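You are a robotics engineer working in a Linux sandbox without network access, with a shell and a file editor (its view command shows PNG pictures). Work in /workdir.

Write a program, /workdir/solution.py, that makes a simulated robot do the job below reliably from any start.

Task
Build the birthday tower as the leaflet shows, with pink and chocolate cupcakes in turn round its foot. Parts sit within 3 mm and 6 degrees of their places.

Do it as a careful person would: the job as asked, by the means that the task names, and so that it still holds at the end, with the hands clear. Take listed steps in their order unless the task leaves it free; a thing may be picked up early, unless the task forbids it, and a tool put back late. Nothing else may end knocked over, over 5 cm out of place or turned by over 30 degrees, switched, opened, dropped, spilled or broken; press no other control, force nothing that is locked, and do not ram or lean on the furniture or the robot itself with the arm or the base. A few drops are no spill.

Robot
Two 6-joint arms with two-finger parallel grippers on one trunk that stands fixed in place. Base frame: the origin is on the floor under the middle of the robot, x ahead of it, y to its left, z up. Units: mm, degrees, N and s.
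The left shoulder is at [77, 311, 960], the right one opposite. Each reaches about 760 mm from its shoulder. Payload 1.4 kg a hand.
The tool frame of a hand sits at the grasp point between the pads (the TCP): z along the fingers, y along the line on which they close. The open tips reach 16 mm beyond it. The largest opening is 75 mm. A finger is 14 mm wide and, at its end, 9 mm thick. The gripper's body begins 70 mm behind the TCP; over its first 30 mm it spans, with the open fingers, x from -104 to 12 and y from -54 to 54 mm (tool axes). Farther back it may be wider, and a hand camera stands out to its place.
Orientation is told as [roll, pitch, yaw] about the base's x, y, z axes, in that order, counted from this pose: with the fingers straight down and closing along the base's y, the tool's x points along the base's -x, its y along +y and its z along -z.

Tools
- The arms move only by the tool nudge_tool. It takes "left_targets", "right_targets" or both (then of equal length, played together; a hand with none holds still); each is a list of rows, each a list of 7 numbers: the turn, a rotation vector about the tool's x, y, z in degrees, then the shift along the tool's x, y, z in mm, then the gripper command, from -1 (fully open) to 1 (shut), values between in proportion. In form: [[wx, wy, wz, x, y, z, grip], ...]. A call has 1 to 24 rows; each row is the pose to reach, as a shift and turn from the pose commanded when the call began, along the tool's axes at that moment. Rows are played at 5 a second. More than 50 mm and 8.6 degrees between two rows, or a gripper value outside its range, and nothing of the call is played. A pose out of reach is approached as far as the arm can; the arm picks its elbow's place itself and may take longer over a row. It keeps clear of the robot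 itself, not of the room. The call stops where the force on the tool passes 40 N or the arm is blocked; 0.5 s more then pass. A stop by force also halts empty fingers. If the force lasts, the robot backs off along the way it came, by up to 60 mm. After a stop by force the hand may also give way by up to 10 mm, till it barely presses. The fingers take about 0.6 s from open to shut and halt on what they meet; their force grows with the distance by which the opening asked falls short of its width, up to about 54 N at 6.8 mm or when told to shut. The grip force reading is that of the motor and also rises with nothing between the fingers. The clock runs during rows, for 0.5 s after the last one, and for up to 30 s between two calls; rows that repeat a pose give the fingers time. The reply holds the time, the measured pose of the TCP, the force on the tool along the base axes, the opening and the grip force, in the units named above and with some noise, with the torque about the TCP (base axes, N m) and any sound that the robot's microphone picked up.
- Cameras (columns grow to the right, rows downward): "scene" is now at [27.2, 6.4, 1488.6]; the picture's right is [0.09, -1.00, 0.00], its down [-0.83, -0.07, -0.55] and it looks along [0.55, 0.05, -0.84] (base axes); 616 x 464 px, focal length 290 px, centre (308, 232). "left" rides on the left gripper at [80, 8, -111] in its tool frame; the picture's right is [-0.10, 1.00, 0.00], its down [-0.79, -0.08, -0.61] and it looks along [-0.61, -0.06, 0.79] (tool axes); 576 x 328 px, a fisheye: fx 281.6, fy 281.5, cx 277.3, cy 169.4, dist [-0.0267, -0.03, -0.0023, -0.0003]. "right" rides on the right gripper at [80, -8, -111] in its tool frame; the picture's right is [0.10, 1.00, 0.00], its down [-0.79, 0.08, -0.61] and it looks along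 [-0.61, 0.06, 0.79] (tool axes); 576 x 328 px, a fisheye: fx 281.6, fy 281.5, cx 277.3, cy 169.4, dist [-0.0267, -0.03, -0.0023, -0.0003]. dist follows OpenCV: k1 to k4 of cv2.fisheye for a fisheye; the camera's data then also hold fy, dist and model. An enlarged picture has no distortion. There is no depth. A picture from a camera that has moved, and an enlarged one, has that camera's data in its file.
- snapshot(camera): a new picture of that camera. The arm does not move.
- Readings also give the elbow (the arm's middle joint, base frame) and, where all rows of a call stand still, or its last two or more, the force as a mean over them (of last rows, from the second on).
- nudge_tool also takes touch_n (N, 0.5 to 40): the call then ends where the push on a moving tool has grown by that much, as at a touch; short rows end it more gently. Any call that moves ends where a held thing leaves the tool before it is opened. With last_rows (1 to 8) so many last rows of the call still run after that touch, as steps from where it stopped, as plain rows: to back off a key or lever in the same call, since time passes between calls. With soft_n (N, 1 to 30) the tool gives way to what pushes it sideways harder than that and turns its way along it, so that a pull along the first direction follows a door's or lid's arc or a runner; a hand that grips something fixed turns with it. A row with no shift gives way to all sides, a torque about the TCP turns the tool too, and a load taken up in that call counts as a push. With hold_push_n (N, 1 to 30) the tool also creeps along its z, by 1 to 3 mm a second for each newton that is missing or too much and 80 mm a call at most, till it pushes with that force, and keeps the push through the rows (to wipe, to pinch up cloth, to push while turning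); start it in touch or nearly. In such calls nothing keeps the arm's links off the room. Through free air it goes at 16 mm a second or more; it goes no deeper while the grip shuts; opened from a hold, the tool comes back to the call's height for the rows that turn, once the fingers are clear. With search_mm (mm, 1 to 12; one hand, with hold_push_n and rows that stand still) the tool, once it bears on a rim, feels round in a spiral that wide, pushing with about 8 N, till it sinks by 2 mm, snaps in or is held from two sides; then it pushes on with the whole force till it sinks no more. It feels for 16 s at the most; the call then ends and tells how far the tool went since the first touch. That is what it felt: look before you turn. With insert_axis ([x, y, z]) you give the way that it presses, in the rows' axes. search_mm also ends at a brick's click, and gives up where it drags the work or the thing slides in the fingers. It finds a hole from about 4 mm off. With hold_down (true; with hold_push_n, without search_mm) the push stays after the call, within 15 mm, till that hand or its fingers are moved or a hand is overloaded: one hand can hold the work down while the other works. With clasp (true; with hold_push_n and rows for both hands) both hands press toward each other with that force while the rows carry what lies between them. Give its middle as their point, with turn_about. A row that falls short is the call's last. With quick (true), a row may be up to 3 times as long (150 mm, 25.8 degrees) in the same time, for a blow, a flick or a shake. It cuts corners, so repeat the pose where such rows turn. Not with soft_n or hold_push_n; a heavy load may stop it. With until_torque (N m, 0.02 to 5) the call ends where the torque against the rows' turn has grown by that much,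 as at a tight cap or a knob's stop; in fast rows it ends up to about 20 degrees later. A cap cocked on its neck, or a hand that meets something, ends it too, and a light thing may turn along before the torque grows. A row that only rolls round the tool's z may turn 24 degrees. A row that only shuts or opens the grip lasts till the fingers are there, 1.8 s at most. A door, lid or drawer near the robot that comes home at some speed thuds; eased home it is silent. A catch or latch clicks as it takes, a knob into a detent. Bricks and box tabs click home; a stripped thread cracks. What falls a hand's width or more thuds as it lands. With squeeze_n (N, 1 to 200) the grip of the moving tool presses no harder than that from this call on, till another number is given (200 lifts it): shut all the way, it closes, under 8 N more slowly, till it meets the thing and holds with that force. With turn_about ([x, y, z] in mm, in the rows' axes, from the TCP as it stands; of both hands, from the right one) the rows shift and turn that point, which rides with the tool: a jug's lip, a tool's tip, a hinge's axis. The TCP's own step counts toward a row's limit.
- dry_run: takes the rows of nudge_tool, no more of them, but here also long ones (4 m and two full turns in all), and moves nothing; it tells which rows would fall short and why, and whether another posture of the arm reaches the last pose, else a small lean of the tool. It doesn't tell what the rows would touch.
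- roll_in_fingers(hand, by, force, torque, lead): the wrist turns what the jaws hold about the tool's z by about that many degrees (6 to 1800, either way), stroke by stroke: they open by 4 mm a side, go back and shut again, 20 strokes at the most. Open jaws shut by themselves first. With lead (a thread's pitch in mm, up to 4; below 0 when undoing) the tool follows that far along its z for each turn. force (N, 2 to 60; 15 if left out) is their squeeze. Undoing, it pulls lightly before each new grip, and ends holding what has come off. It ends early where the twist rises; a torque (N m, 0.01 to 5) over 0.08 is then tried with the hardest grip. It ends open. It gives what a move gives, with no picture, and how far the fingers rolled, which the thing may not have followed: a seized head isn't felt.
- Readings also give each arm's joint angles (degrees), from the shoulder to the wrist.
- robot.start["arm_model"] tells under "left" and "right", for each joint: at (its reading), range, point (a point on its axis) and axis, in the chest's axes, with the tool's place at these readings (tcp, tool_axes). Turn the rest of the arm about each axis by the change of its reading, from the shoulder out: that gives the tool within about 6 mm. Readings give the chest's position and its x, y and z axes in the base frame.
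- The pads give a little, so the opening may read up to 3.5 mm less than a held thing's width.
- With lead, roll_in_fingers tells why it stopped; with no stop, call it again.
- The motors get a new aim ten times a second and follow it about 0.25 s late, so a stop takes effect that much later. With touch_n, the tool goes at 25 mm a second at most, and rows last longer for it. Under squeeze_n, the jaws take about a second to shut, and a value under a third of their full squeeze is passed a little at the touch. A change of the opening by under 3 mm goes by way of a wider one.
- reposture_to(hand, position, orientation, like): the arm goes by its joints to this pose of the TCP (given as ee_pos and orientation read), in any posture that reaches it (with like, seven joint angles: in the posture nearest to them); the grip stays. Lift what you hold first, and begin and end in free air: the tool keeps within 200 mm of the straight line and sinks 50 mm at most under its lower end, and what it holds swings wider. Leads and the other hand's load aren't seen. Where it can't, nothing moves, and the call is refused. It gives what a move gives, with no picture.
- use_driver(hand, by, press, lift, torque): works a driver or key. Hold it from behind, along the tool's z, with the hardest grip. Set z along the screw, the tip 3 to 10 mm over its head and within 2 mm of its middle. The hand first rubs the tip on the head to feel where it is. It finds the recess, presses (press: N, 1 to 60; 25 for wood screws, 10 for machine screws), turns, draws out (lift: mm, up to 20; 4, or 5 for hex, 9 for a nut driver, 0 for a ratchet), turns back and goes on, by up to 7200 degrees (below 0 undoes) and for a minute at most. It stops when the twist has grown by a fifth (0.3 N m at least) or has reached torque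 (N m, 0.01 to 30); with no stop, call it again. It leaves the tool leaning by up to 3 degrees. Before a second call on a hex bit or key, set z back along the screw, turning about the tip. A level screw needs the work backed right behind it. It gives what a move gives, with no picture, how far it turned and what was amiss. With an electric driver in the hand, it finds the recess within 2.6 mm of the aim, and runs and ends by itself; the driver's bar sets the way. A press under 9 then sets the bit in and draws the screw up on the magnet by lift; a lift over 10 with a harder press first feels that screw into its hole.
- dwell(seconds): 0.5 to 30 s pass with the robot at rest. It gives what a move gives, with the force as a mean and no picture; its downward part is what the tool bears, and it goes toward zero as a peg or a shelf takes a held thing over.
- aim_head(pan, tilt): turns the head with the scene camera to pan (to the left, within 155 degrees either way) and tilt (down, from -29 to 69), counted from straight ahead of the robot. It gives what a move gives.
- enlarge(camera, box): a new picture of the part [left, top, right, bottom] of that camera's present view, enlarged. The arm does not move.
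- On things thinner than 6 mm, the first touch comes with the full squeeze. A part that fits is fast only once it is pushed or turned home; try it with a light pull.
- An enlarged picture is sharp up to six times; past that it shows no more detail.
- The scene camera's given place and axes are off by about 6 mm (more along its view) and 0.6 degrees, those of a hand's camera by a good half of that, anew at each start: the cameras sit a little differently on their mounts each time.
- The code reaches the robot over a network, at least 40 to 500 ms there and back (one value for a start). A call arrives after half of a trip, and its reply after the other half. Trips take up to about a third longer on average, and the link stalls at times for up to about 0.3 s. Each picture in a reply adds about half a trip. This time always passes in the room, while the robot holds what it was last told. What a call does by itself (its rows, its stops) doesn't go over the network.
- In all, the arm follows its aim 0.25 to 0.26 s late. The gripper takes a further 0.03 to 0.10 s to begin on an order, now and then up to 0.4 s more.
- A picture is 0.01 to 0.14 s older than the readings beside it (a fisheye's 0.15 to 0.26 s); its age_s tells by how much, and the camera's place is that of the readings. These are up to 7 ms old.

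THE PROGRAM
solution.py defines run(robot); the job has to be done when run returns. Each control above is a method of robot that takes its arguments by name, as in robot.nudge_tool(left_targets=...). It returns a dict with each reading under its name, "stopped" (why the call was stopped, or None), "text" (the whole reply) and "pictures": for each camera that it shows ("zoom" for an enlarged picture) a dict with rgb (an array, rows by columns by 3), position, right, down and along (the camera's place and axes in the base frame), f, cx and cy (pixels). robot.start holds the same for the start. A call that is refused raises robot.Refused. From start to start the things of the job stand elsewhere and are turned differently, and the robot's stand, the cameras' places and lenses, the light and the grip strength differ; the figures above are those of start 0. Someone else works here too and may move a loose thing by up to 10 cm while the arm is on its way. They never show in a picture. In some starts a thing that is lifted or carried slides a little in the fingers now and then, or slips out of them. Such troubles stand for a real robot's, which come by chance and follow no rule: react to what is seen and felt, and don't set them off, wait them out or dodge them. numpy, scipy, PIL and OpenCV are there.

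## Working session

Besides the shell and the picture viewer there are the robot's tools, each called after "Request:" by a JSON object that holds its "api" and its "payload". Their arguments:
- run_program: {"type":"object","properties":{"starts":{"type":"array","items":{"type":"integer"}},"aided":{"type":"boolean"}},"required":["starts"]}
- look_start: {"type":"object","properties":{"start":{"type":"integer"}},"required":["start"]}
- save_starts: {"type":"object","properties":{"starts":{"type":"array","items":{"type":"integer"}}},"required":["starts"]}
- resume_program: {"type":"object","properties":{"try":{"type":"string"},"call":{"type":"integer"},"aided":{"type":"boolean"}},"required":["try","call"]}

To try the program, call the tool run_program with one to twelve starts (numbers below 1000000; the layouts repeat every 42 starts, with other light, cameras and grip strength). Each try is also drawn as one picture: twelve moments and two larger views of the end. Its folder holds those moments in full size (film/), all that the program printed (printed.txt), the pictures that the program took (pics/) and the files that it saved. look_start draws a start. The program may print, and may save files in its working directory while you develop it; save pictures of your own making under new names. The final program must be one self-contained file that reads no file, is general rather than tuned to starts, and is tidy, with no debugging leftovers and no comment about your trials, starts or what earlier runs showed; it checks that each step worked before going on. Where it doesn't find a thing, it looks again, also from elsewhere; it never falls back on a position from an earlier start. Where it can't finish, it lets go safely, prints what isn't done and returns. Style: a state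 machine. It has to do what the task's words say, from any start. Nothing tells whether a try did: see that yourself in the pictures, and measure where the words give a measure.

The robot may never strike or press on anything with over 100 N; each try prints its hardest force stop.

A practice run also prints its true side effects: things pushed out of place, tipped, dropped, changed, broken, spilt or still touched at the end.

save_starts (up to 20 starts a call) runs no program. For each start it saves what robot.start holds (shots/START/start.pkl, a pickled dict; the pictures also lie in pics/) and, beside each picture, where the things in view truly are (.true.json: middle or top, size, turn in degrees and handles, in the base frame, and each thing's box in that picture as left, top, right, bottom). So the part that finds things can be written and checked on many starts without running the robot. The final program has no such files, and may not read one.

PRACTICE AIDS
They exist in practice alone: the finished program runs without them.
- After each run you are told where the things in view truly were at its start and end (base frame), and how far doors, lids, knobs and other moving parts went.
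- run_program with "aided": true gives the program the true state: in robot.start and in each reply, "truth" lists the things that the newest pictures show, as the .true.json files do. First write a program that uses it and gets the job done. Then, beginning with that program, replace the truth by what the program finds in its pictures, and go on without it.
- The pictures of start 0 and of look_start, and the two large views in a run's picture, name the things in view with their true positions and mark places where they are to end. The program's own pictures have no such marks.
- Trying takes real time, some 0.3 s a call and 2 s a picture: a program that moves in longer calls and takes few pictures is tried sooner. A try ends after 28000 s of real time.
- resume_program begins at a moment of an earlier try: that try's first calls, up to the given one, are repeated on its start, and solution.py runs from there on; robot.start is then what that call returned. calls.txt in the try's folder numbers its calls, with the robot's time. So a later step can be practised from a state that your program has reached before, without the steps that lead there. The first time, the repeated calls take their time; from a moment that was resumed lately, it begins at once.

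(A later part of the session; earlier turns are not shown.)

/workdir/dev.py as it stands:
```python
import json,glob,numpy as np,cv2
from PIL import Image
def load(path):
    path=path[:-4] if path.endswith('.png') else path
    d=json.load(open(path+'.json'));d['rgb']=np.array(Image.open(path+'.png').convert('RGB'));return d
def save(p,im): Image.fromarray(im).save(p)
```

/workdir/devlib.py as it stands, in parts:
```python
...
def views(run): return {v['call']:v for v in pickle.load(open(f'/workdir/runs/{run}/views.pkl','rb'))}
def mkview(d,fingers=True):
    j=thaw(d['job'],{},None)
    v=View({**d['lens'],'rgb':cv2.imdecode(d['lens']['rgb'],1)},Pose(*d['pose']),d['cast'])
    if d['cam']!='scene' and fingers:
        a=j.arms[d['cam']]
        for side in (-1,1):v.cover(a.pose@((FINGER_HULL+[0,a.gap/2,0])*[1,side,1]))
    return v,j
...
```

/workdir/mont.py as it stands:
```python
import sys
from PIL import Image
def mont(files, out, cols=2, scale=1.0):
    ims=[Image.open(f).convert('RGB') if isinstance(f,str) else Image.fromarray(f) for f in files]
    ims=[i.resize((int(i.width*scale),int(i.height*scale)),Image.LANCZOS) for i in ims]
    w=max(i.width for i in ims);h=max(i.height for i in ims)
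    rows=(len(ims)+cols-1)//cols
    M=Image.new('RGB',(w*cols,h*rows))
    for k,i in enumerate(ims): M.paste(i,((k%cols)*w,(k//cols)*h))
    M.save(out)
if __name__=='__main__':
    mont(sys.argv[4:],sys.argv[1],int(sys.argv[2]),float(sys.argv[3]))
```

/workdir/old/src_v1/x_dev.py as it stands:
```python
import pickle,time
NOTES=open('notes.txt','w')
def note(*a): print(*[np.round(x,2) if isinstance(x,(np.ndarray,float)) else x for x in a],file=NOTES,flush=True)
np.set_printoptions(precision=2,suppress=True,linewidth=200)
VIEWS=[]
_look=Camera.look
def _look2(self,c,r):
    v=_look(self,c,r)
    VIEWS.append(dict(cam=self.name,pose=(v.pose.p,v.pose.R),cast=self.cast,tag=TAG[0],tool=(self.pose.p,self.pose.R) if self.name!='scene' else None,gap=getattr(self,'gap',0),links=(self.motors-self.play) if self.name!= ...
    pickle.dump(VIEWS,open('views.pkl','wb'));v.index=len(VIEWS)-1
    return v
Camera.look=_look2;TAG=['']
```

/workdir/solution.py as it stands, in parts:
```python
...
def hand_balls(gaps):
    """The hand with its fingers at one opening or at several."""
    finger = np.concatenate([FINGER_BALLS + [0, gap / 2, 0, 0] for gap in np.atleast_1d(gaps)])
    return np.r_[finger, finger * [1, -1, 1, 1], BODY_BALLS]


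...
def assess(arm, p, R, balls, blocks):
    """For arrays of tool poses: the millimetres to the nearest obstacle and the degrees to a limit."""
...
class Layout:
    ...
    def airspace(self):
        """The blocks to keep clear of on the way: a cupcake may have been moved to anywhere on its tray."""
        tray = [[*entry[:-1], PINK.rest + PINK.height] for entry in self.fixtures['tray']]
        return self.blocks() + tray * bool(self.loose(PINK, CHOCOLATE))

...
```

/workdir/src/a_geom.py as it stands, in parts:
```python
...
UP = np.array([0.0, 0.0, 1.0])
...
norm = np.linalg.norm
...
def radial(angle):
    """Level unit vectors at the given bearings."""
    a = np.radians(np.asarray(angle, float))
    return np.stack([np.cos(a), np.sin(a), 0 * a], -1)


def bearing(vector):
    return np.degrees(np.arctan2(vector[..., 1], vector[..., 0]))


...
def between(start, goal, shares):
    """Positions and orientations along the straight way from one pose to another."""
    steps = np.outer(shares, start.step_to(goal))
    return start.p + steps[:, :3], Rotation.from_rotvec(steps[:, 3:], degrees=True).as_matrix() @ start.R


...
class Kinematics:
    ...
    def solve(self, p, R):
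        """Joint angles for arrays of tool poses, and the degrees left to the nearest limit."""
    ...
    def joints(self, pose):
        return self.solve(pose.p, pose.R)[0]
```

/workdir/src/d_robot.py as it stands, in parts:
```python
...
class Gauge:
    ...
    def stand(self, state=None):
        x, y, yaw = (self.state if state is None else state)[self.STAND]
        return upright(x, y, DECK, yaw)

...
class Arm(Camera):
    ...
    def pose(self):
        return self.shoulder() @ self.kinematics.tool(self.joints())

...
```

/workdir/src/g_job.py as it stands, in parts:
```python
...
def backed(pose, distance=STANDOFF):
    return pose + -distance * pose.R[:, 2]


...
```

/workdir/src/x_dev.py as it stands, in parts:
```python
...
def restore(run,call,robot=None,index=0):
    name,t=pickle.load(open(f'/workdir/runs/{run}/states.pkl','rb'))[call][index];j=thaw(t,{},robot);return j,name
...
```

```bash
cd /workdir; cat src/a_geom.py devlib.py; for s in 18 19; do ls -la runs/037_start$s; tail -5 runs/037_start$s/printed.txt; tail -5 runs/037_start$s/notes.txt; tail -3 runs/037_start$s/calls.txt; done; free -m
```

```text
"""Builds the birthday tower: pillars, cupcakes, cake and candles.

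Every thing is found by fitting the outline of its model to a picture. The stand doubles as the
gauge on which each arm learns where its hand truly is. Units are mm, degrees, N and s.
"""
from contextlib import suppress
from dataclasses import dataclass, replace
from functools import cache
from itertools import cycle, product

import cv2
import numpy as np
from scipy.ndimage import median_filter
from scipy.spatial.transform import Rotation


# ---------------------------------------------------------------- geometry

UP = np.array([0.0, 0.0, 1.0])
FINGERS_DOWN = np.diag([-1.0, 1.0, -1.0])
norm = np.linalg.norm


def rot(vector):
    return cv2.Rodrigues(np.radians(np.asarray(vector, float)))[0]


def rotvec(matrix):
    return Rotation.from_matrix(matrix).as_rotvec(degrees=True)


def wrap(angle, period=360.0):
    return (angle + period / 2) % period - period / 2


def radial(angle):
    """Level unit vectors at the given bearings."""
    a = np.radians(np.asarray(angle, float))
    return np.stack([np.cos(a), np.sin(a), 0 * a], -1)


def bearing(vector):
    return np.degrees(np.arctan2(vector[..., 1], vector[..., 0]))


def lean(heading, pitch, roll=0.0):
    """The hand faces `heading` and its fingers swing forward from straight down by `pitch`."""
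    return rot(UP * heading) @ rot([0, -pitch, 0]) @ FINGERS_DOWN @ rot(UP * roll)


class Pose:
    """A rigid placement; `@` chains it with another pose or applies it to points."""

    def __init__(self, p=(0, 0, 0), R=None):
        self.p = np.array(p, float)
        self.R = np.eye(3) if R is None else np.array(R, float)

    def __matmul__(self, other):
        if isinstance(other, Pose):
            return Pose(self.p + self.R @ other.p, self.R @ other.R)
        return np.asarray(other, float) @ self.R.T + self.p

    def __add__(self, shift):
        return Pose(self.p + shift, self.R)

    def inv(self):
        return Pose(-self.R.T @ self.p, self.R.T)

    def moved(self, step):
        """Shifted by step[:3] and turned about its own origin by step[3:], in outer axes."""
        return Pose(self.p + step[:3], rot(step[3:]) @ self.R)

    def step_to(self, other):
        return np.r_[other.p - self.p, rotvec(other.R @ self.R.T)]

    @property
    def yaw(self):
        return bearing(self.R[:, 0])

    @property
    def tilt(self):
        return np.degrees(np.arccos(np.clip(self.R[2, 2], -1, 1)))


def between(start, goal, shares):
    """Positions and orientations along the straight way from one pose to another."""
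    steps = np.outer(shares, start.step_to(goal))
    return start.p + steps[:, :3], Rotation.from_rotvec(steps[:, 3:], degrees=True).as_matrix() @ start.R


def swing(axis):
    """The least rotation that brings this unit vector upright."""
    across = np.cross(axis, UP)
    return rot(across / (norm(across) + 1e-9) * np.degrees(np.arctan2(norm(across), axis[2])))


def upright(x, y, z, yaw=0.0):
    return Pose([x, y, z], rot(UP * yaw))


class Kinematics:
    """A turning base, three parallel joints and a two-joint wrist."""

    JOINTS = [0, 1, 3, 4, 5, 6]
    HOME = np.array([0.0, 0.0, 90.0, 90.0, 90.0, 0.0])
    STRAIGHT, FOLDED = 14.0, 170.0      # the elbow's angle with the arm stretched out, and touching itself

    def __init__(self, model, chest):
        self.zero = np.array(model['at'])[self.JOINTS]
        self.limits = np.array(model['range'])[self.JOINTS]
        self.limits[2, 1] = self.FOLDED
        self.points = np.array(model['point'])[self.JOINTS] + chest
        self.axes = np.array(model['axis'])[self.JOINTS]
        self.axes /= norm(self.axes, axis=1)[:, None]
        self.tip = Pose(np.array(model['tcp']) + chest,
                        Rotation.from_matrix(np.array(model['tool_axes']).T).as_matrix())
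        # Restate the chain at HOME, where all its axes lie along those of the base.
        self.tip, self.points, axes = self.chain(self.HOME)
        self.tip.R, self.axes, self.zero = np.round(self.tip.R), np.round(axes), self.HOME
        self.base = self.points[0]
        self.points[1:, 1] = self.base[1]
        self.points[4:] = [self.points[5, 0], self.base[1], self.points[4, 2]]
        self.wrist = self.tip.inv() @ self.points[5]
        self.signs = self.axes[range(6), [2, 1, 1, 1, 0, 2]]

    def chain(self, q):
        """The tool's pose, and a point and the direction of each joint's axis."""
        link, points, axes = Pose(), [], []
        for point, axis, angle in zip(self.points, self.axes, q - self.zero):
            points.append(link @ point)
            axes.append(link.R @ axis)
            turn = rot(axis * angle)
            link = link @ Pose(point - turn @ point, turn)
        return link @ self.tip, np.array(points), np.array(axes)

    def tool(self, q):
        return self.chain(q)[0]

    def solve(self, p, R):
        """Joint angles for arrays of tool poses, and the degrees left to the nearest limit."""
        wrist = p + R @ self.wrist - self.base
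        turn = np.arctan2(wrist[..., 1], wrist[..., 0])
        c, s, D = np.cos(turn)[..., None], np.sin(turn)[..., None], R @ self.tip.R.T
        ahead, aside = c * D[..., 0, :] + s * D[..., 1, :], c * D[..., 1, :] - s * D[..., 0, :]
        pitch = np.arctan2(ahead[..., 2], D[..., 2, 2])
        side = -np.arcsin(np.clip(aside[..., 2], -1, 1))
        roll = np.arctan2(aside[..., 0], aside[..., 1])
        # In the arm's plane a point is the complex number up + 1j * ahead.
        flat = (self.points - self.base) @ [1j, 0, 1]
        upper, fore, hand = np.diff(flat[1:5])
        span = wrist[..., 2] + 1j * norm(wrist[..., :2], axis=-1) - hand * np.exp(1j * pitch) - flat[1]
        cosine = (abs(span) ** 2 - abs(upper) ** 2 - abs(fore) ** 2) / (2 * abs(upper * fore))
        bend = np.degrees(np.arccos(np.clip(cosine, -1, 1)))
        elbow = np.radians(bend) - np.angle(fore / upper)
        shoulder = np.angle(span / (upper + fore * np.exp(1j * elbow)))
        turns = np.stack([turn, shoulder, elbow, pitch - shoulder - elbow, side, roll], -1)
        q = self.zero + self.signs * wrap(np.degrees(turns))
        room = np.minimum(q - self.limits[:, 0], self.limits[:, 1] - q).min(-1)
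        return q, np.minimum(room, np.where(cosine < 1, bend - 16, -16 - 100 * (cosine - 1)))

    def wrist_points(self, joints, p, R):
        """The middles of the two bulky wrist motors."""
        turns = (joints - self.zero) * self.signs
        ahead, pitch = radial(turns[..., 0]), np.radians(turns[..., 1:4].sum(-1))[..., None]
        top, back = ahead * np.cos(pitch) - UP * np.sin(pitch), ahead * np.sin(pitch) + UP * np.cos(pitch)
        wrist = p + R @ self.wrist
        return np.stack([wrist + 55 * top, wrist + norm(self.points[4] - self.points[3]) * back], -2)

    def joints(self, pose):
        return self.solve(pose.p, pose.R)[0]


import pickle,glob,sys,time,os
for _f in sorted(glob.glob('/workdir/src/[a-k]_*.py')): exec(compile(open(_f).read(),_f,'exec'))
from dev import *
from mont import mont
np.set_printoptions(precision=2,suppress=True,linewidth=200)
def start(s): return pickle.load(open(f'/workdir/shots/{s}/start.pkl','rb'))
def tool_read(r,side): return Pose(r[side+'_ee_pos'],Rotation.from_euler('xyz',r[side+'_orientation'],degrees=True).as_matrix()@FINGERS_DOWN)
def draw(view,sights,k=1,rgb=None,rad=1.2):
    im=cv2.resize(view.lens['rgb'] if rgb is None else rgb,None,fx=k,fy=k,interpolation=cv2.INTER_CUBIC)
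    for s in sights:
        u=view.project(s.pose@s.outline.points)
        for p,m,o in zip(u,s.met,view.shows(u)):
            if o: cv2.circle(im,tuple(int(x) for x in (p*k+(k-1)/2)*16),int(16*rad),(0,255,0) if m else (255,0,0),-1,cv2.LINE_AA,4)
    return im
def crop(im,view,pts,k=1,pad=25):
    u=view.project(np.array(pts))*k;a=np.maximum(u.min(0)-pad,0).astype(int);b=(u.max(0)+pad).astype(int)
    return im[a[1]:b[1],a[0]:b[0]]
_d=open('/workdir/src/x_dev.py').read()
exec(_d[_d.index('def freeze'):_d.index('def mark')]);exec(_d[_d.index('class _Spy'):_d.index('_settle=')])
def note(*a): print(*[np.round(x,2) if isinstance(x,(np.ndarray,float)) else x for x in a])
def views(run): return {v['call']:v for v in pickle.load(open(f'/workdir/runs/{run}/views.pkl','rb'))}
def mkview(d,fingers=True):
    j=thaw(d['job'],{},None)
    v=View({**d['lens'],'rgb':cv2.imdecode(d['lens']['rgb'],1)},Pose(*d['pose']),d['cast'])
    if d['cam']!='scene' and fingers:
        a=j.arms[d['cam']]
        for side in (-1,1):v.cover(a.pose@((FINGER_HULL+[0,a.gap/2,0])*[1,side,1]))
    return v,j
PANOS=[0,4,6,11,12,15,17,18,5,8,9,2]
def pano(s):
    d=pickle.load(open(f'/workdir/runs/011_start{s}/pano.pkl','rb'));im=d['pic']['rgb']+1.;tiles=[im[j*464:j*464+464,i*616:i*616+616] for j in range(2) for i in range(3)]
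    for k in (0,2,3,4,5):tiles[k]*=np.median(tiles[k-3][-1]/tiles[k][0] if k>2 else tiles[1][:,-(k>0)]/tiles[k][:,-(k==0)])
    d['pic']['rgb']=np.clip(im,0,255).astype('u1');return View(d['pic'],camera_pose(d['pic']),d['cast']),d['t0']
def pano2(s):
    f=f'/workdir/tmp/pose{s}.pkl';v,T=pano(s)
    if not os.path.exists(f):
        S=spot_stand(v);t=T[0];tp=upright(*t['centre'][:2],DECK,S.pose.yaw-wrap(S.pose.yaw-t['yaw'],90))
        P=tp@S.pose.inv()@v.pose;pickle.dump((P.p,P.R),open(f,'wb'))
    v.pose=Pose(*pickle.load(open(f,'rb')));return v,T
class _R:
    def __init__(s,st):s.start=st
def fakejob(s):
    f=f'/workdir/tmp/job{s}.pkl'
    v,T=pano2(s);j=Job(_R(start(s)));L=j.layout
    if not os.path.exists(f):
        S=spot_stand(v);P={k.name:[(x.pose.p,x.pose.yaw) for x in spot(v,k,WORKSPACE+UP*k.rest) if norm((x.pose.p-S.pose.p)[:2])>127][:len(k.seats)] for k in STEPS}
        pickle.dump(((S.pose.p,S.pose.yaw),P),open(f,'wb'))
    S,P=pickle.load(open(f,'rb'));j.gauge.shift_stand(upright(*S[0],S[1]),1)
    for k in STEPS:L.parts+=[Part(k,upright(*p[:2],k.rest,y)) for p,y in P[k.name]]
    L.note_fixtures(v);j.berth=L.berth();return j,v
def scatter(x,y,c,W=600,H=450):
    im=np.full((H,W,3),255,'u1');x=np.array(x,float);y=np.array(y,float)
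    fx=lambda v:int(50+(v-x.min())/(np.ptp(x)+1e-9)*(W-70));fy=lambda v:int(H-30-(v-y.min())/(np.ptp(y)+1e-9)*(H-50))
    for t in np.linspace(0,1,6):
        a=x.min()+t*np.ptp(x);b=y.min()+t*np.ptp(y)
        cv2.line(im,(fx(a),0),(fx(a),H-25),(220,)*3);cv2.line(im,(45,fy(b)),(W,fy(b)),(220,)*3)
        cv2.putText(im,'%.3g'%a if abs(a)<100 else '%.0f'%a,(fx(a)-15,H-8),0,0.4,(0,0,0));cv2.putText(im,'%.3g'%b if abs(b)<100 else '%.0f'%b,(2,fy(b)+4),0,0.4,(0,0,0))
    for a,b,k in zip(x,y,c):cv2.circle(im,(fx(a),fy(b)),3,[(0,160,0),(255,0,0),(0,0,255),(0,0,0),(255,140,0)][int(k)],-1)
    return im
total 1452
drwxr-xr-x  4 agent agent    4096 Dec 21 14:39 .
drwxr-xr-x 89 agent agent    4096 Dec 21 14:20 ..
-rw-r--r--  1 agent agent    5456 Jan  1  1970 calls.txt
drwxr-xr-x  2 agent agent    4096 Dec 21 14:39 film
-rw-r--r--  1 agent agent 1350739 Jan  1  1970 film.png
-rw-r--r--  1 agent agent   12150 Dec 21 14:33 notes.txt
drwxr-xr-x  2 agent agent    4096 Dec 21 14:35 pics
-rw-r--r--  1 agent agent       0 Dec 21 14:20 printed.txt
-rw-r--r--  1 agent agent   94899 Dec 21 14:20 solution.py
241 448 grip (0.9512195121951219, -0.4344106890087005) (0.9, -0.38947722019815956)
241 448 STATE release
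245 452 placed 0.79 [ 1.34 -1.7  -0.78 -0.5   0.05  0.  ]
245 452 STATE choose
245 452 STATE survey
252 462.3 s enlarge
253 462.4 s enlarge
254 462.6 s enlarge
total 1412
drwxr-xr-x  4 agent agent    4096 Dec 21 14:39 .
drwxr-xr-x 89 agent agent    4096 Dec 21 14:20 ..
-rw-r--r--  1 agent agent    5901 Jan  1  1970 calls.txt
drwxr-xr-x  2 agent agent    4096 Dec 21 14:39 film
-rw-r--r--  1 agent agent 1300514 Jan  1  1970 film.png
-rw-r--r--  1 agent agent   13175 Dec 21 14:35 notes.txt
drwxr-xr-x  2 agent agent    4096 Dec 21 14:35 pics
-rw-r--r--  1 agent agent      40 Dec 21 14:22 printed.txt
-rw-r--r--  1 agent agent   94899 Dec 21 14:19 solution.py
Setback: the stand is not where it was.
262 482 STATE release
266 487 placed 0.84 [ 0.06 -0.64 -0.28 -0.19  0.32  0.  ]
266 487 STATE choose
266 487 STATE survey
274 493 survey stand 0.91 [-0.51  0.14  0.41 -0.02  0.02  0.07]
272 494.0 s enlarge
273 494.2 s enlarge
274 494.4 s enlarge
               total        used        free      shared  buff/cache   available
Mem:            3991         417        3267          13         553        3574
Swap:              0           0           0
```

```bash
cd /workdir; grep -n -B25 -A12 "slipped" runs/037_start9/notes.txt | head -70; cat runs/037_start9/printed.txt | head; cat tmp/v1.py
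```

```text
107-127 226 insert [-0.13  0.29  0.71] [0.03 0.01 0.04]
108-128 226 grip (0.96875, 0.04056927745921257) (0.9375, -0.045872840662013914)
109-128 226 STATE release
110-132 230 placed 0.88 [ 0.94  0.76  0.06 -0.08 -0.04 -4.12]
111-132 230 STATE choose
112-132 230 STATE survey
113-140 236 survey stand 0.95 [-0.64 -0.96  0.24 -0.01 -0.   -0.03]
114-140 236 seated pillar 0.78 [ 0.39 -0.57  0.06 -0.49 -0.04 -0.  ]
115-140 236 seated pillar 0.78 [ 1.11 -0.75  0.09 -0.48 -0.26 -0.  ]
116-140 236 seated pillar 0.75 [ 1.27  1.1   0.11  0.26 -0.44  0.  ]
117-140 236 seated pillar 0.75 [ 1.    0.88  0.05  0.18 -0.49  0.  ]
118-140 236 survey pillar 0
119-140 236 survey pink cupcake 4 (0.87, [458.0, 316.0, 744.0]) (0.81, [540.0, 209.0, 744.0]) (0.8, [702.0, 266.0, 744.0]) (0.73, [626.0, 300.0, 744.0])
120-140 236 survey chocolate cupcake 4 (1.0, [691.0, 189.0, 744.0]) (1.0, [616.0, 199.0, 744.0]) (1.0, [453.0, 227.0, 744.0]) (1.0, [546.0, 307.0, 744.0])
121-140 236 survey cake 1 (0.91, [656.0, -363.0, 784.0])
122-140 236 survey candle 4 (0.79, [453.0, -260.0, 762.0]) (0.79, [473.0, -354.0, 762.0]) (0.77, [463.0, -307.0, 762.0]) (0.76, [484.0, -401.0, 762.0])
123-140 236 STATE choose
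124-140 236 plan pink cupcake [457.6  315.82 744.  ] 2 6.46 35.0
125-140 236 STATE fetch
126-143 272 part 0.84 [ 1.76  0.91 -0.02  0.02 -0.02  0.52]
127-145 276   settle 1 [-0.87  0.39 -0.58] [-0.85  0.17 -0.59] [ 0.15 -0.02  0.16]
128-146 278 gap 39.5 [ 1.32  0.19  0.39  0.04 -0.59  0.45]
129-147 280 STATE carry
130-147 280 carry 7.01 0.25
131-148 286 STATE insert
132:149 286 SETBACK the pink cupcake slipped out
133-149 286 STATE recover
134-151 289 STATE survey
135-160 296 survey stand 0.92 [-0.29 -0.16  0.18 -0.03 -0.01 -0.01]
136-160 296 seated pillar 0.78 [ 0.42 -0.49  0.06 -0.49 -0.04  0.  ]
137-160 296 seated pillar 0.78 [ 1.11 -0.69  0.1  -0.48 -0.22 -0.  ]
138-160 296 seated pillar 0.75 [ 1.34  1.18  0.12  0.26 -0.44  0.  ]
139-160 296 seated pillar 0.75 [ 1.05  0.93  0.06  0.17 -0.49  0.  ]
140-160 296 survey pillar 0
141-160 296 survey pink cupcake 4 (0.81, [540.0, 209.0, 744.0]) (0.81, [702.0, 266.0, 744.0]) (0.76, [626.0, 300.0, 744.0])
142-160 296 survey chocolate cupcake 4 (1.0, [691.0, 189.0, 744.0]) (1.0, [546.0, 307.0, 744.0]) (1.0, [453.0, 227.0, 744.0]) (0.98, [616.0, 199.0, 744.0])
143-160 296 survey cake 1 (0.9, [656.0, -363.0, 784.0])
144-160 296 survey candle 4 (0.8, [473.0, -354.0, 762.0]) (0.77, [453.0, -260.0, 762.0]) (0.77, [463.0, -307.0, 762.0]) (0.76, [484.0, -400.0, 762.0])
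Setback: the pink cupcake slipped out.
Setback: a pink cupcake is not to be seen.
Setback: a pink cupcake is not to be seen.
Setback: a pink cupcake is not to be seen.
Setback: a pink cupcake is not to be seen.
Setback: a pink cupcake is not to be seen.
Setback: a pink cupcake is not to be seen.
Setback: a pink cupcake is not to be seen.
Setback: a pink cupcake is not to be seen.
Setback: a pink cupcake is not to be seen.
import sys;sys.path.insert(0,'/workdir')
from devlib import *
run=sys.argv[1];V=views(run);ims=[]
for c in map(int,sys.argv[2:]):
    v,j=mkview(V[c]);a=j.arms.get(V[c]['cam'],j.arm)
    im=v.lens['rgb'].copy()
    st=j.gauge.stand()
    o=Outline(v,stand_model,st)
    for p in o.pixels:cv2.circle(im,tuple(int(x) for x in p*16),14,(255,255,0),-1,cv2.LINE_AA,4)
    if j.held:
        k=j.part.kind;o=Outline(v,gripped(k.model,j.held,a.gap/k.width if k.soft else 1),a.pose)
        for p in o.pixels:cv2.circle(im,tuple(int(x) for x in p*16),18,(0,255,0),-1,cv2.LINE_AA,4)
    cv2.putText(im,str(c),(5,20),0,0.7,(255,255,0),2);ims.append(im)
    print(c,im.shape,a.joints())
h=max(i.shape[0] for i in ims);w=max(i.shape[1] for i in ims);n=3
ims=[np.pad(i,((0,h-i.shape[0]),(0,w-i.shape[1]),(0,0))) for i in ims];ims+=[ims[0]*0]*(-len(ims)%n)
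cv2.imwrite('/workdir/tmp/o.png',np.vstack([np.hstack(ims[i:i+n]) for i in range(0,len(ims),n)])[...,::-1])
```

```bash
cd /workdir; export OMP_NUM_THREADS=1; python3 tmp/v1.py 037_start13 381 384 419; ls runs/037_start9 runs/037_start9/film; sed -n 143,153p runs/037_start9/calls.txt; ls runs/037_start9/pics | head -50
```

```text
381 (464, 616, 3) [ 56.66  62.42  92.36 -60.66 169.92 -85.06]
384 (464, 616, 3) [ 55.99  65.98  86.15 -58.87 173.42 -89.88]
419 (464, 616, 3) [ 58.59  57.05 108.54 -73.71 157.46 -88.2 ]
runs/037_start9:
calls.txt
film
film.png
notes.txt
pics
printed.txt
solution.py
states.pkl
views.pkl

runs/037_start9/film:
00_0s.png
01_35s.png
02_66s.png
03_114s.png
04_144s.png
05_180s.png
06_228s.png
07_339s.png
08_418s.png
09_606s.png
10_762s.png
11_961s.png
143 272.4 s enlarge
144 274.6 s nudge_tool
145 275.8 s nudge_tool
146 277.8 s nudge_tool
147 280.5 s nudge_tool
148 285.8 s nudge_tool
149 285.9 s enlarge
150 287.2 s nudge_tool
151 288.8 s nudge_tool
152 294.3 s nudge_tool
153 295.3 s nudge_tool
000_left.json
000_left.png
000_right.json
000_right.png
000_scene.json
000_scene.png
004_scene.json
004_scene.png
005_zoom.json
005_zoom.png
006_zoom.json
006_zoom.png
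007_zoom.json
007_zoom.png
008_zoom.json
008_zoom.png
009_zoom.json
009_zoom.png
010_zoom.json
010_zoom.png
013_zoom.json
013_zoom.png
014_zoom.json
014_zoom.png
016_zoom.json
016_zoom.png
019_zoom.json
019_zoom.png
021_zoom.json
021_zoom.png
024_zoom.json
024_zoom.png
031_zoom.json
031_zoom.png
032_zoom.json
032_zoom.png
034_zoom.json
034_zoom.png
037_zoom.json
037_zoom.png
039_zoom.json
039_zoom.png
042_zoom.json
042_zoom.png
047_zoom.json
047_zoom.png
048_zoom.json
048_zoom.png
049_zoom.json
049_zoom.png
```

View /workdir/tmp/o.png

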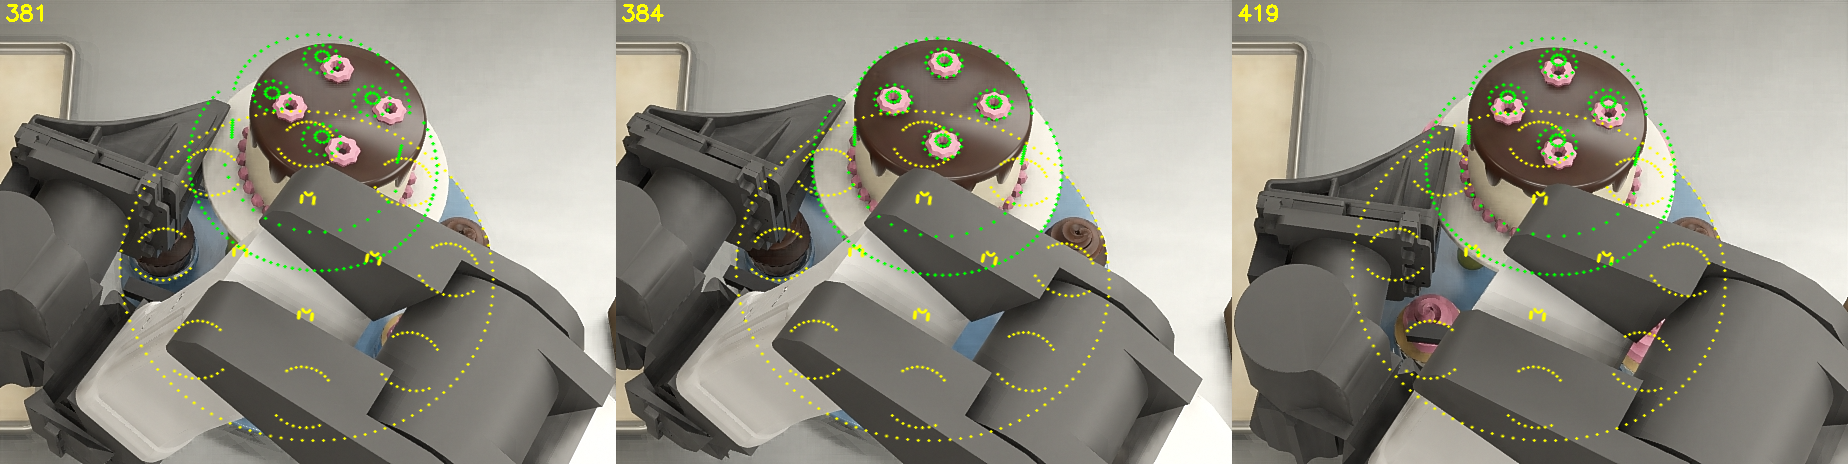

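```bash
cd /workdir; export OMP_NUM_THREADS=1; python3 - <<'E'
from devlib import *
V=views('037_start9');print(sorted(V))
a=mkview(V[143])[0].lens['rgb'];b=mkview(V[149])[0].lens['rgb'];p=mkview(V[160])[0].lens['rgb'];q=mkview(V[140])[0].lens['rgb']
top=np.hstack([cv2.resize(a,(616,int(a.shape[0]*616/a.shape[1]))),cv2.resize(b,(616,int(b.shape[0]*616/b.shape[1])))]) if a.shape==b.shape else None
im=np.vstack([cv2.resize(q,(1232,619)),cv2.resize(p,(1232,619))]+([top] if top is not None else []))
cv2.imwrite('tmp/o.png',im[...,::-1])
j,n=restore('037_start9',147,None,0);print(n,j.arm.pose.p,j.arm.gap,j.gauge.stand().p,j.layout.front)
j,n=restore('037_start9',148,None,0);print(n,j.arm.pose.p,j.arm.gap)
E
```

```text
[10, 12, 13, 15, 17, 19, 21, 26, 27, 29, 31, 33, 35, 44, 48, 56, 61, 67, 73, 77, 80, 86, 93, 97, 100, 105, 111, 115, 118, 124, 128, 132, 140, 143, 149, 160, 163, 169, 175, 179, 182, 190, 195, 199, 202, 214, 217, 227, 230, 239, 244, 248, 258, 264, 270, 276, 282, 288, 294, 300, 306, 312, 318, 324, 330, 336, 342, 348, 354]
carry [454.93 316.18 828.82] 30.7 [553.88 -26.99 762.  ] 427.5144454789246
insert [453.73 -33.48 805.01] 30.7
```

View /workdir/tmp/o.png

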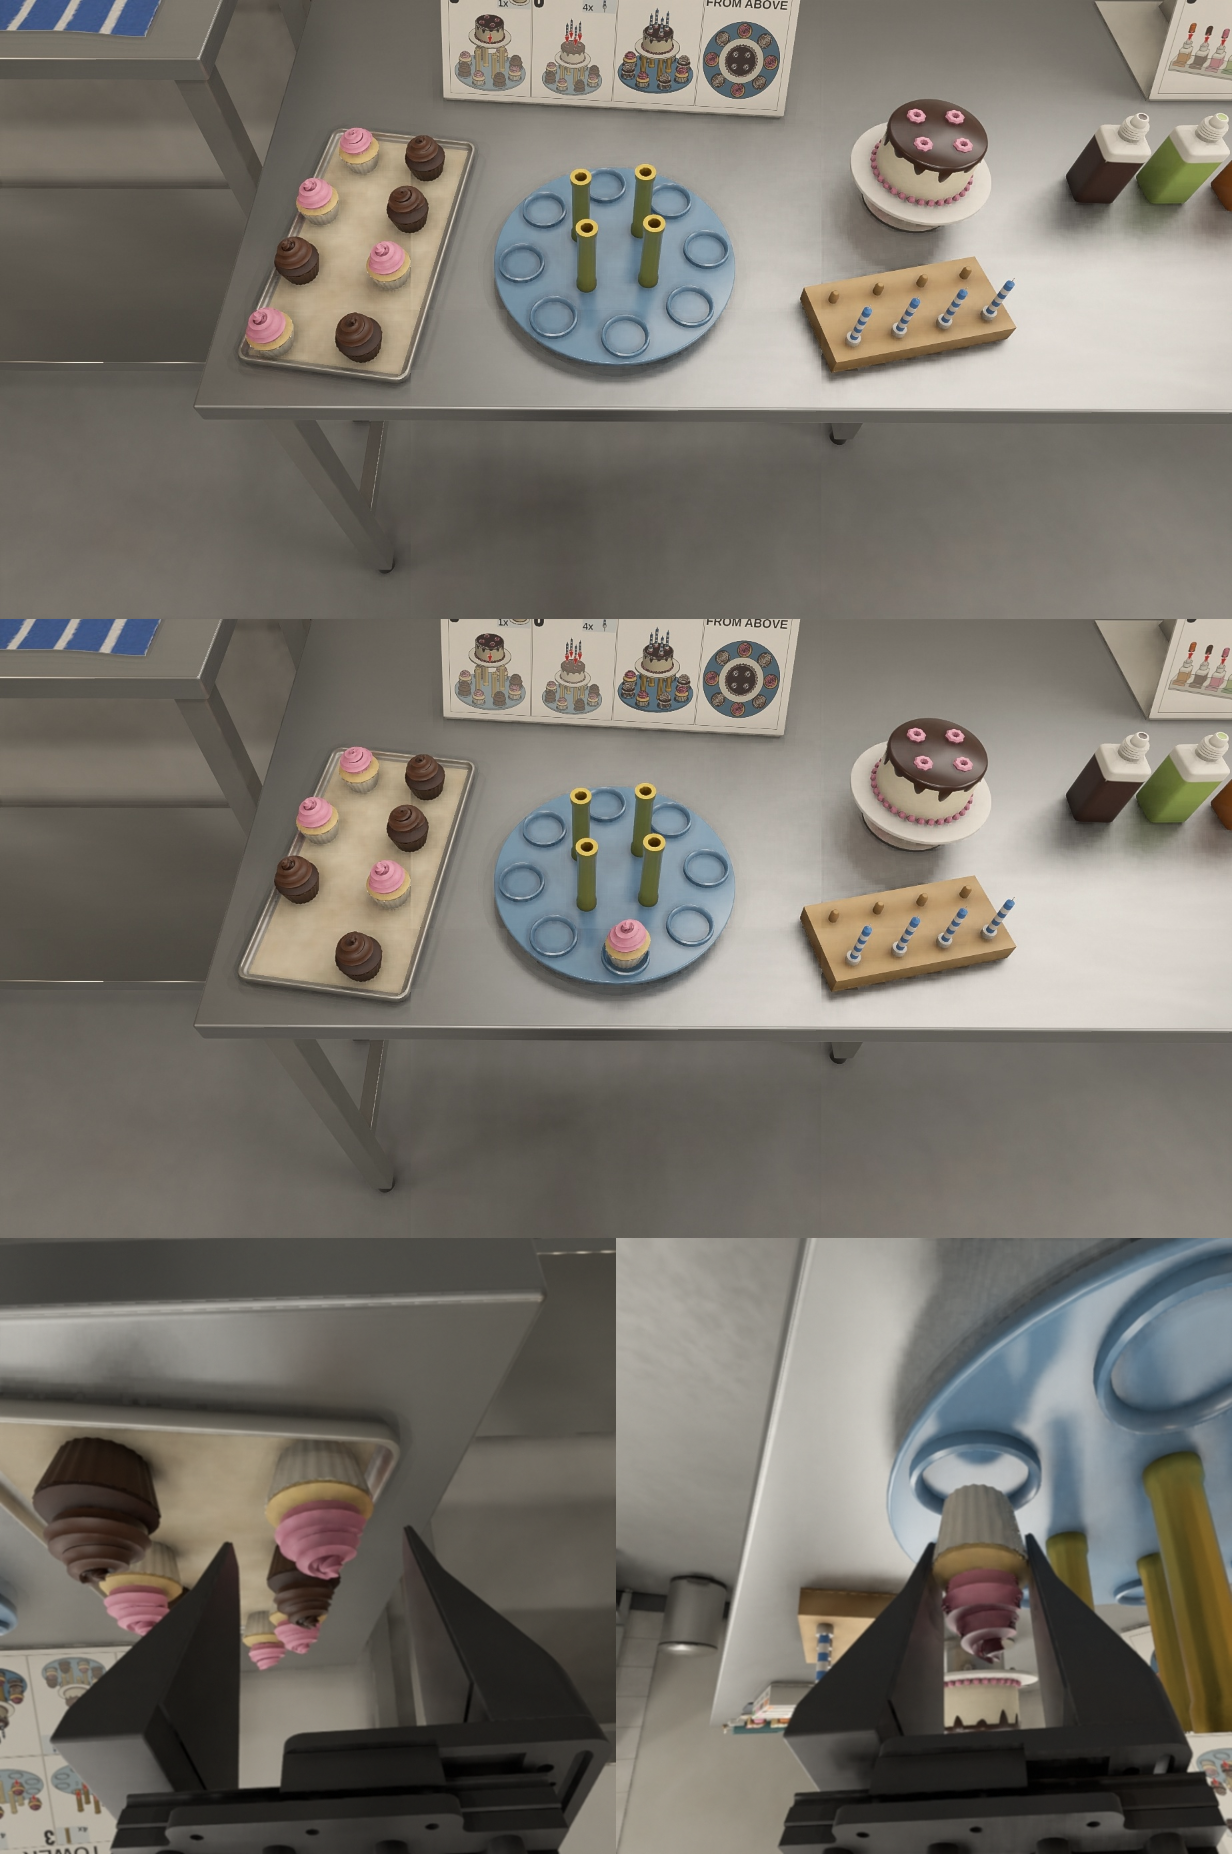

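```bash
cd /workdir; export OMP_NUM_THREADS=1; grep -h "^[0-9]* [0-9]* held" runs/037_start*/notes.txt runs/031_start*/notes.txt | awk '{g=$NF; if (g>22) print int(g)}' | sort -n | uniq -c; python3 - <<'E'
from devlib import *
j,n=restore('037_start17',478,None,-1);print(n)
arm=j.arm;part=j.part
goal=backed(part.pose@j.hold,65);print(arm.pose.p,goal.p,arm.solve(goal.p,goal.R),arm.joints())
print('heading',bearing(goal.R[:,2]),goal.R[:,1])
balls=hand_balls(14+60*-j.hold.R[2,2]);blocks=j.layout.airspace()
print(assess(arm,goal.p[None],goal.R[None],balls,blocks))
for rise in (0,30,60,100,150,200):
  for pull in (0,50,110):
    p=goal+(UP*rise+radial(bearing(arm.base-goal.p))*pull);print(rise,pull,assess(arm,p.p[None],p.R[None],balls,blocks),arm.solve(p.p,p.R)[0])
a=arm.pose+UP*60;b=goal+UP*150
p,R=between(a,b,np.linspace(0,1,15));print(np.c_[arm.solve(p,R)[0],np.array(assess(arm,p,R,balls,blocks)).T])
print(arm.kinematics.limits)
E
grep -n "turn \|lag\|SETBACK" runs/037_start2/notes.txt | sed -n 1,24p; grep -n "SETBACK" runs/037_start17/notes.txt | head -3;  grep -n "SETBACK" -B6 runs/037_start19/notes.txt | head -20
```

```text
      2 34
      8 35
     19 36
     10 37
     27 38
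     87 39
     14 40
fetch_cake
[ 245.36 -552.17 1020.91] [ 575.82 -320.45  792.67] (array([-20.7 ,  71.43,  97.13, -67.73,  31.24,  80.99]), np.float64(20.274490943299412)) [-51.37   3.79  91.52  66.8   89.07 -10.36]
heading 38.48095909014997 [0.07 0.05 1.  ]
(array([5.74]), array([20.27]))
0 0 (array([5.74]), array([20.27])) [-20.7   71.43  97.13 -67.73  31.24  80.99]
0 50 (array([-9.04]), array([11.15])) [-22.95  67.6  110.84 -76.85  29.04  80.12]
0 110 (array([-5.65]), array([1.])) [-26.45  65.01 125.03 -87.    25.62  78.49]
30 0 (array([17.55]), array([22.83])) [-20.68  65.61 100.39 -65.17  31.27  81.  ]
30 50 (array([-8.07]), array([14.17])) [-22.92  61.31 114.1  -73.83  29.07  80.13]
30 110 (array([7.3]), array([4.57])) [-26.41  57.98 128.47 -83.43  25.66  78.51]
60 0 (array([25.18]), array([26.])) [-20.66  59.96 102.86 -62.    31.29  81.01]
60 50 (array([14.96]), array([17.88])) [-22.9   55.1  116.59 -70.12  29.09  80.14]
60 110 (array([7.57]), array([9.02])) [-26.38  50.84 131.14 -78.98  25.69  78.53]
100 0 (array([35.06]), array([29.32])) [-20.62  52.76 104.95 -56.9   31.32  81.02]
100 50 (array([45.]), array([23.82])) [-22.86  47.03 118.71 -64.18  29.13  80.16]
100 110 (array([35.34]), array([16.24])) [-26.33  41.33 133.41 -71.76  25.74  78.56]
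150 0 (array([42.24]), array([29.36])) [-20.58  44.49 105.63 -49.32  31.36  81.03]
150 50 (array([45.]), array([27.18])) [-22.81  37.58 119.37 -55.41  29.18  80.18]
150 110 (array([45.]), array([23.8])) [-26.27  29.96 134.06 -61.06  25.8   78.59]
200 0 (array([45.]), array([29.4])) [-20.54  37.3  104.16 -40.67  31.4   81.05]
200 50 (array([45.]), array([27.23])) [-22.76  29.27 117.81 -45.55  29.23  80.2 ]
200 110 (array([45.]), array([23.86])) [-26.21  19.9  132.23 -49.2   25.86  78.62]
[[-51.25   7.65  73.04  81.41  89.11 -10.25  45.     6.59]
 [-49.33   8.67  74.29  80.43  83.81  -6.93  45.     7.57]
 [-47.47   9.57  76.14  78.46  78.4   -3.7   45.     9.54]
 [-45.63  10.43  78.5   75.53  72.91  -0.48  45.    12.47]
 [-43.77  11.31  81.27  71.63  67.4    2.86  45.    16.37]
 [-41.88  12.28  84.35  66.73  61.9    6.45  45.    21.27]
 [-39.91  13.41  87.66  60.73  56.48  10.44  45.    27.27]
 [-37.86  14.76  91.13  53.47  51.19  15.02  45.    34.53]
 [-35.71  16.41  94.7   44.7   46.13  20.44  45.    43.3 ]
 [-33.44  18.46  98.32  34.08  41.44  26.99  45.    39.44]
 [-31.07  21.1  101.9   21.23  37.31  34.97  45.    35.31]
 [-28.58  24.64 105.15   5.83  33.96  44.66  45.    31.96]
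 [-26.    29.53 107.5  -11.96  31.71  56.01  45.    29.71]
 [-23.32  36.17 107.99 -31.05  30.8   68.49  45.    28.8 ]
 [-20.58  44.49 105.63 -49.32  31.36  81.03  42.24  29.36]]
[[-148.  173.]
 [ -88.  118.]
 [   2.  170.]
 [ -88.   88.]
 [   2.  178.]
 [-118.  118.]]
33:45 80 turn [-69.3  69.3   0. ] 0.0 [443.57  29.91 762.  ] (0, 10) 6.7
37:54 110 lag [14.87 10.51  0.    0.    0.    3.37]
161:174 331 turn [-69.3  69.3   0. ] 59.25 [443.57  29.91 762.  ] (0, 20) 6.34
165:183 346 lag [ 2.11 -5.29  0.    0.    0.   -2.24]
169:185 348 turn [69.3 69.3  0. ] 89.74 [443.57  29.91 762.  ] (0, 20) 6.34
173:195 370 lag [-0.31 -8.74  0.    0.    0.   -3.09]
195:215 404 turn [ 69.3 -69.3   0. ] 32.99 [443.57  29.91 762.  ] (0, 20) 6.34
199:225 420 lag [-3.37 -6.31  0.    0.    0.   -3.34]
237:250 453 turn [ 69.3 -69.3   0. ] -40.87 [443.57  29.91 762.  ] (0, 20) 6.34
241:259 484 lag [2.32 3.88 0.   0.   0.   2.89]
263:277 527 turn [69.3 69.3  0. ] -91.3 [443.57  29.91 762.  ] (0, 20) 6.34
267:288 554 lag [3.56 4.8  0.   0.   0.   2.8 ]
289:308 596 turn [-69.3  69.3   0. ] -93.34 [443.57  29.91 762.  ] (0, 20) 6.34
293:318 621 lag [6.78 5.81 0.   0.   0.   3.31]
315:335 657 turn [-69.3 -69.3   0. ] -23.91 [443.57  29.91 762.  ] (0, 20) 6.34
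319:345 682 lag [1.63 6.11 0.   0.   0.   3.12]
323:347 685 turn [-69.3 -69.3   0. ] -18.29 [443.57  29.91 762.  ] (0, 20) 6.34
327:356 710 lag [3.68 6.09 0.   0.   0.   3.13]
331:358 713 turn [-69.3 -69.3   0. ] 26.84 [443.57  29.91 762.  ] (0, 20) 6.34
335:367 744 lag [-2.73 -5.77  0.    0.    0.   -2.46]
339:369 746 turn [-69.3 -69.3   0. ] -19.51 [443.57  29.91 762.  ] (0, 20) 6.34
343:378 776 lag [-2.2   4.99  0.    0.    0.    1.88]
347:380 779 turn [-69.3 -69.3   0. ] 24.11 [443.57  29.91 762.  ] (0, 20) 6.34
351:389 812 lag [-4.45 -6.56  0.    0.    0.   -2.69]
35:47 96 SETBACK the stand is not where it was
430:479 1054 SETBACK the right arm finds no clear way
454:486 1089 SETBACK the right arm finds no clear way
29-45 78 survey cake 1 (0.81, [587.0, -315.0, 784.0])
30-45 78 survey candle 4 (0.81, [356.0, -389.0, 762.0]) (0.81, [385.0, -248.0, 762.0]) (0.77, [375.0, -295.0, 762.0]) (0.77, [366.0, -342.0, 762.0])
31-45 78 STATE choose
32-45 78 STATE turn
33-45 78 turn [-69.3  69.3   0. ] 0.0 [438.    -6.87 762.  ] (0, 10) 6.7
34-48 102 stand left 0.19 [  2.61   1.73 -13.32  -7.44   4.75  -7.11]
35:48 102 SETBACK the stand is not where it was
```

```bash
cd /workdir; export OMP_NUM_THREADS=1; python3 - <<'E'
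from devlib import *
j,n=restore('037_start17',478,None,-1);print(n)
arm=j.arm;part=j.part
goal=backed(part.pose@j.hold,65)
balls=hand_balls(14+60*-j.hold.R[2,2]);blocks=j.layout.airspace()
p,R=between(goal+UP*100,goal,np.linspace(0,1,21));print(np.array(assess(arm,p,R,balls,blocks)).T)
for i,b in enumerate(blocks):
    c=assess(arm,p,R,balls,[b])[0].min()
    if c<10:print(i,np.round(b,1),c)
for g in (10,15,20,25,30,74):print(g,assess(arm,p,R,hand_balls(g),blocks)[0].min())
print(j.hold.R[2,2], j.layout.fixtures['rack'][0])
E
sed -n 33,47p runs/037_start17/notes.txt;  python3 tmp/v1.py 037_start17 47 
```

```text
fetch_cake
[[35.06 29.32]
 [35.05 29.32]
 [32.7  29.32]
 [29.87 29.08]
 [27.6  28.43]
 [26.02 27.8 ]
 [25.25 27.19]
 [25.18 26.59]
 [25.18 26.  ]
 [25.18 25.43]
 [24.5  24.88]
 [22.04 24.34]
 [20.02 23.82]
 [18.5  23.32]
 [17.55 22.83]
 [13.19 22.36]
 [ 8.74 21.91]
 [ 4.98 21.47]
 [ 3.28 21.06]
 [ 3.37 20.66]
 [ 5.74 20.27]]
5 [ 436.3 -311.2    1.     0.     0.     0.     4.5  762.   778. ] 6.183316472459275
55 [ 585.1 -228.1    1.     0.     0.     0.    74.9  785.   789. ] 3.2795754314638685
10 3.0205312795566215
15 3.1607235728371137
20 3.3012584956772173
25 3.4421342721922628
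30 3.5833491344862693
74 -5.660284567037252
-0.08715574274765814 [np.float64(411.9965054465986), np.float64(-286.4768045768463), np.float64(0.9995892652301129), np.float64(-0.028658346719986762), 45, 100, 0, 740.0, 762.0]
44 78 turn [-69.3  69.3   0. ] 0.0 [474.46  -3.09 762.  ] (0, 10) 6.7
47 96 stand left 0.12 [ 0.09  8.84 -2.6   3.19  0.63  4.27]
47 96 SETBACK the stand is not where it was
47 96 STATE recover
49 100 STATE survey
57 105 survey stand 0.97 [-71.65  35.21   0.09  -0.05  -0.01   0.85]
57 105 survey pillar 4 (1.0, [438.0, -263.0, 762.0]) (0.97, [435.0, -359.0, 762.0]) (0.96, [440.0, -215.0, 762.0]) (0.95, [436.0, -311.0, 762.0])
57 105 survey pink cupcake 4 (0.91, [511.0, 253.0, 744.0]) (0.86, [666.0, 330.0, 744.0]) (0.84, [414.0, 324.0, 744.0]) (0.77, [589.0, 330.0, 744.0])
57 105 survey chocolate cupcake 4 (1.0, [664.0, 252.0, 744.0]) (0.97, [588.0, 253.0, 744.0]) (0.93, [516.0, 354.0, 744.0]) (0.93, [428.0, 229.0, 744.0])
57 105 survey cake 1 (0.86, [586.0, -228.0, 784.0])
57 105 survey candle 4 (0.81, [389.0, -214.0, 762.0]) (0.8, [386.0, -310.0, 762.0]) (0.79, [388.0, -262.0, 762.0]) (0.77, [385.0, -358.0, 762.0])
57 105 STATE choose
57 105 STATE turn
57 105 turn [-69.3  69.3   0. ] 0.0 [472.86   2.14 762.  ] (20, 10) 6.7
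60 134 stand left 0.94 [-1.3   0.11 -0.07  0.01  0.   -0.05]
47 (576, 576, 3) [ 28.45  46.86  73.16  50.7   86.28 -16.94]
```

View /workdir/runs/037_start17/film/11_1591s.png

```text
The path /workdir/runs/037_start17/film/11_1591s.png does not exist. Please provide a valid path.
```

```bash
cd /workdir; export OMP_NUM_THREADS=1; cat tmp/st.py; python3 - <<'E'
import glob,re,numpy as np
for f in sorted(glob.glob('/workdir/runs/03[17]_start*/notes.txt')):
    kind=None;out=[];n=0;first=False
    for l in open(f):
        w=l.split()
        if len(w)>3 and w[2]=='plan':kind=w[3];first=True;n+=1
        if ' in hand ' in l and first:
            v=np.array(re.findall(r'-?\d+\.?\d*(?:e-?\d+)?',l.split('in hand')[1]),float);first=False
            if np.linalg.norm(v[:3])>3 or np.linalg.norm(v[3:])>6:out.append(f'{kind}@{w[0]} {v.round(0).astype(int).tolist()}')
        if ' above ' in l and first:
            v=np.array(re.findall(r'-?\d+\.?\d*(?:e-?\d+)?',l.split('above')[1]),float);first=False
            out.append(f'CAKE@{w[0]} {v[1:].round(0).astype(int).tolist()}')
    print(f.split('/')[3],n,*out)
E
grep -n -A14 "STATE fetch_cake" runs/031_start9/notes.txt | head -30
```

```text
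import sys,re,numpy as np
def arr(l):return [np.array(x.split(),float) for x in re.findall(r'\[([^\]]*)\]',l)]
for d in sys.argv[1:]:
    print('==',d);kind='';n=0;row=[]
    for l in open(d+'/notes.txt'):
        w=l.split()
        if len(w)<3:continue
        if w[2]=='plan' or w[2:4]==['cake','plan']:
            if row:print('  ',*row) if flag else None
            row=[w[0],w[3][:5],'p'+w[-1]];flag=False;n=0
        elif w[2]=='part':
            a=arr(l)[0];row.append('part%s/%.0f'%(w[3],np.linalg.norm(a[:3])));flag|=float(w[3])<0.65 or np.linalg.norm(a[:3])>8
        elif w[2]=='held':row.append('h'+w[3]);flag|=float(w[3])<0.6
        elif w[2:4]==['in','hand']:
            a=arr(l)[0]
            if np.linalg.norm(a[:3])>2.5 or np.linalg.norm(a[3:])>6:row.append('SLID'+str(a.round(1)));flag=True
        elif w[2]=='insert':n+=1;row.append('I'+str(arr(l)[0].round(1)));flag|=n>1
        elif w[2]=='grip':row.append('g'+str(np.round([float(x) for x in re.findall(r'-?\d+\.\d+(?:e-?\d+)?',l.split('grip')[1])],1)))
        elif w[2]=='placed':a=arr(l)[0];row.append('pl%s/%.1f'%(w[3],np.linalg.norm(a[:2])));flag|=float(w[3])<0.65 or np.linalg.norm(a[:2])>3
        elif w[2]=='SETBACK' and 'not to be seen' not in l:row.append('SB:'+' '.join(w[3:9]));flag=True
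    if row and flag:print('  ',*row)
031_start0 9
031_start1 13
031_start10 13
031_start11 16
031_start12 8
031_start3 12
031_start4 16
031_start5 7
031_start6 16
031_start7 17 candle@435 [1, 0, 1, -4, 7, 0]
031_start8 17
031_start9 12 chocolate@390 [0, -1, -2, 6, 4, 0]
037_start1 17 CAKE@399 [-3, -4, 0, 0, 0, 0]
037_start10 17 CAKE@420 [-2, -3, 0, 0, 0, 0]
037_start13 14 CAKE@381 [-8, -6, 0, 2, -1, 3] CAKE@419 [-8, 1, 0, 1, 0, 1]
037_start14 17 CAKE@402 [-3, -1, 0, 0, -1, -3]
037_start15 17 CAKE@389 [-8, -8, 0, -1, -1, 0]
037_start16 17 pink@136 [0, -1, -3, 4, 2, 0] CAKE@377 [-5, -8, 0, 0, 0, 0]
037_start17 29
037_start18 8
037_start19 8
037_start2 11
037_start5 17 pink@166 [0, -1, -3, 7, 5, 0] CAKE@379 [-4, -7, 0, 0, -1, 0]
037_start9 8
302:400 700 STATE fetch_cake
303-404 709 part 0.71 [-0.88  1.25 -0.81 -0.02 -0.06  0.16]
304-406 714   settle 1 [ 1.07  2.07 -0.98] [ 0.35  0.23 -0.94] [-0.01  0.03 -0.49]
305-407 715 closing 4.7 [ 4.99  6.58  7.54  0.03 -1.4   2.56]
306-408 718 lifted 4.6 [-7.3   1.83 45.72  0.52  2.34  0.19] [ 0.06 -0.15 -0.4  -0.01  0.15 -0.29]
307-408 718 STATE carry
308-409 722 TEXT stopped in row 13 (right hand): the held thing left the tool; the commanded pose is now the measured one
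309-409 722 STOPPED stopped in row 13 (right hand): the held thing left the tool; the commanded pose is now the measured one
310-409 722 trouble stopped in row 13 (right hand): the held thing left the tool; the commanded pose is now the measured one [-50.56 190.7  -40.2    0.28 -11.7  -18.78] 23 [ 27.95  41.52 108.83 -42.24 115.54 -83.53]
311-409 722 SETBACK the right arm was held up: stopped in row 13 (right hand): the held thing left the tool; the commanded pose is now the measured one
312-409 722 STATE recover
313-411 725 STATE survey
314-420 733 survey stand 0.87 [-0.71 -1.37  0.79 -0.12  0.06 -0.14]
315-420 733 survey pillar 0
316-420 733 survey pink cupcake 0
```

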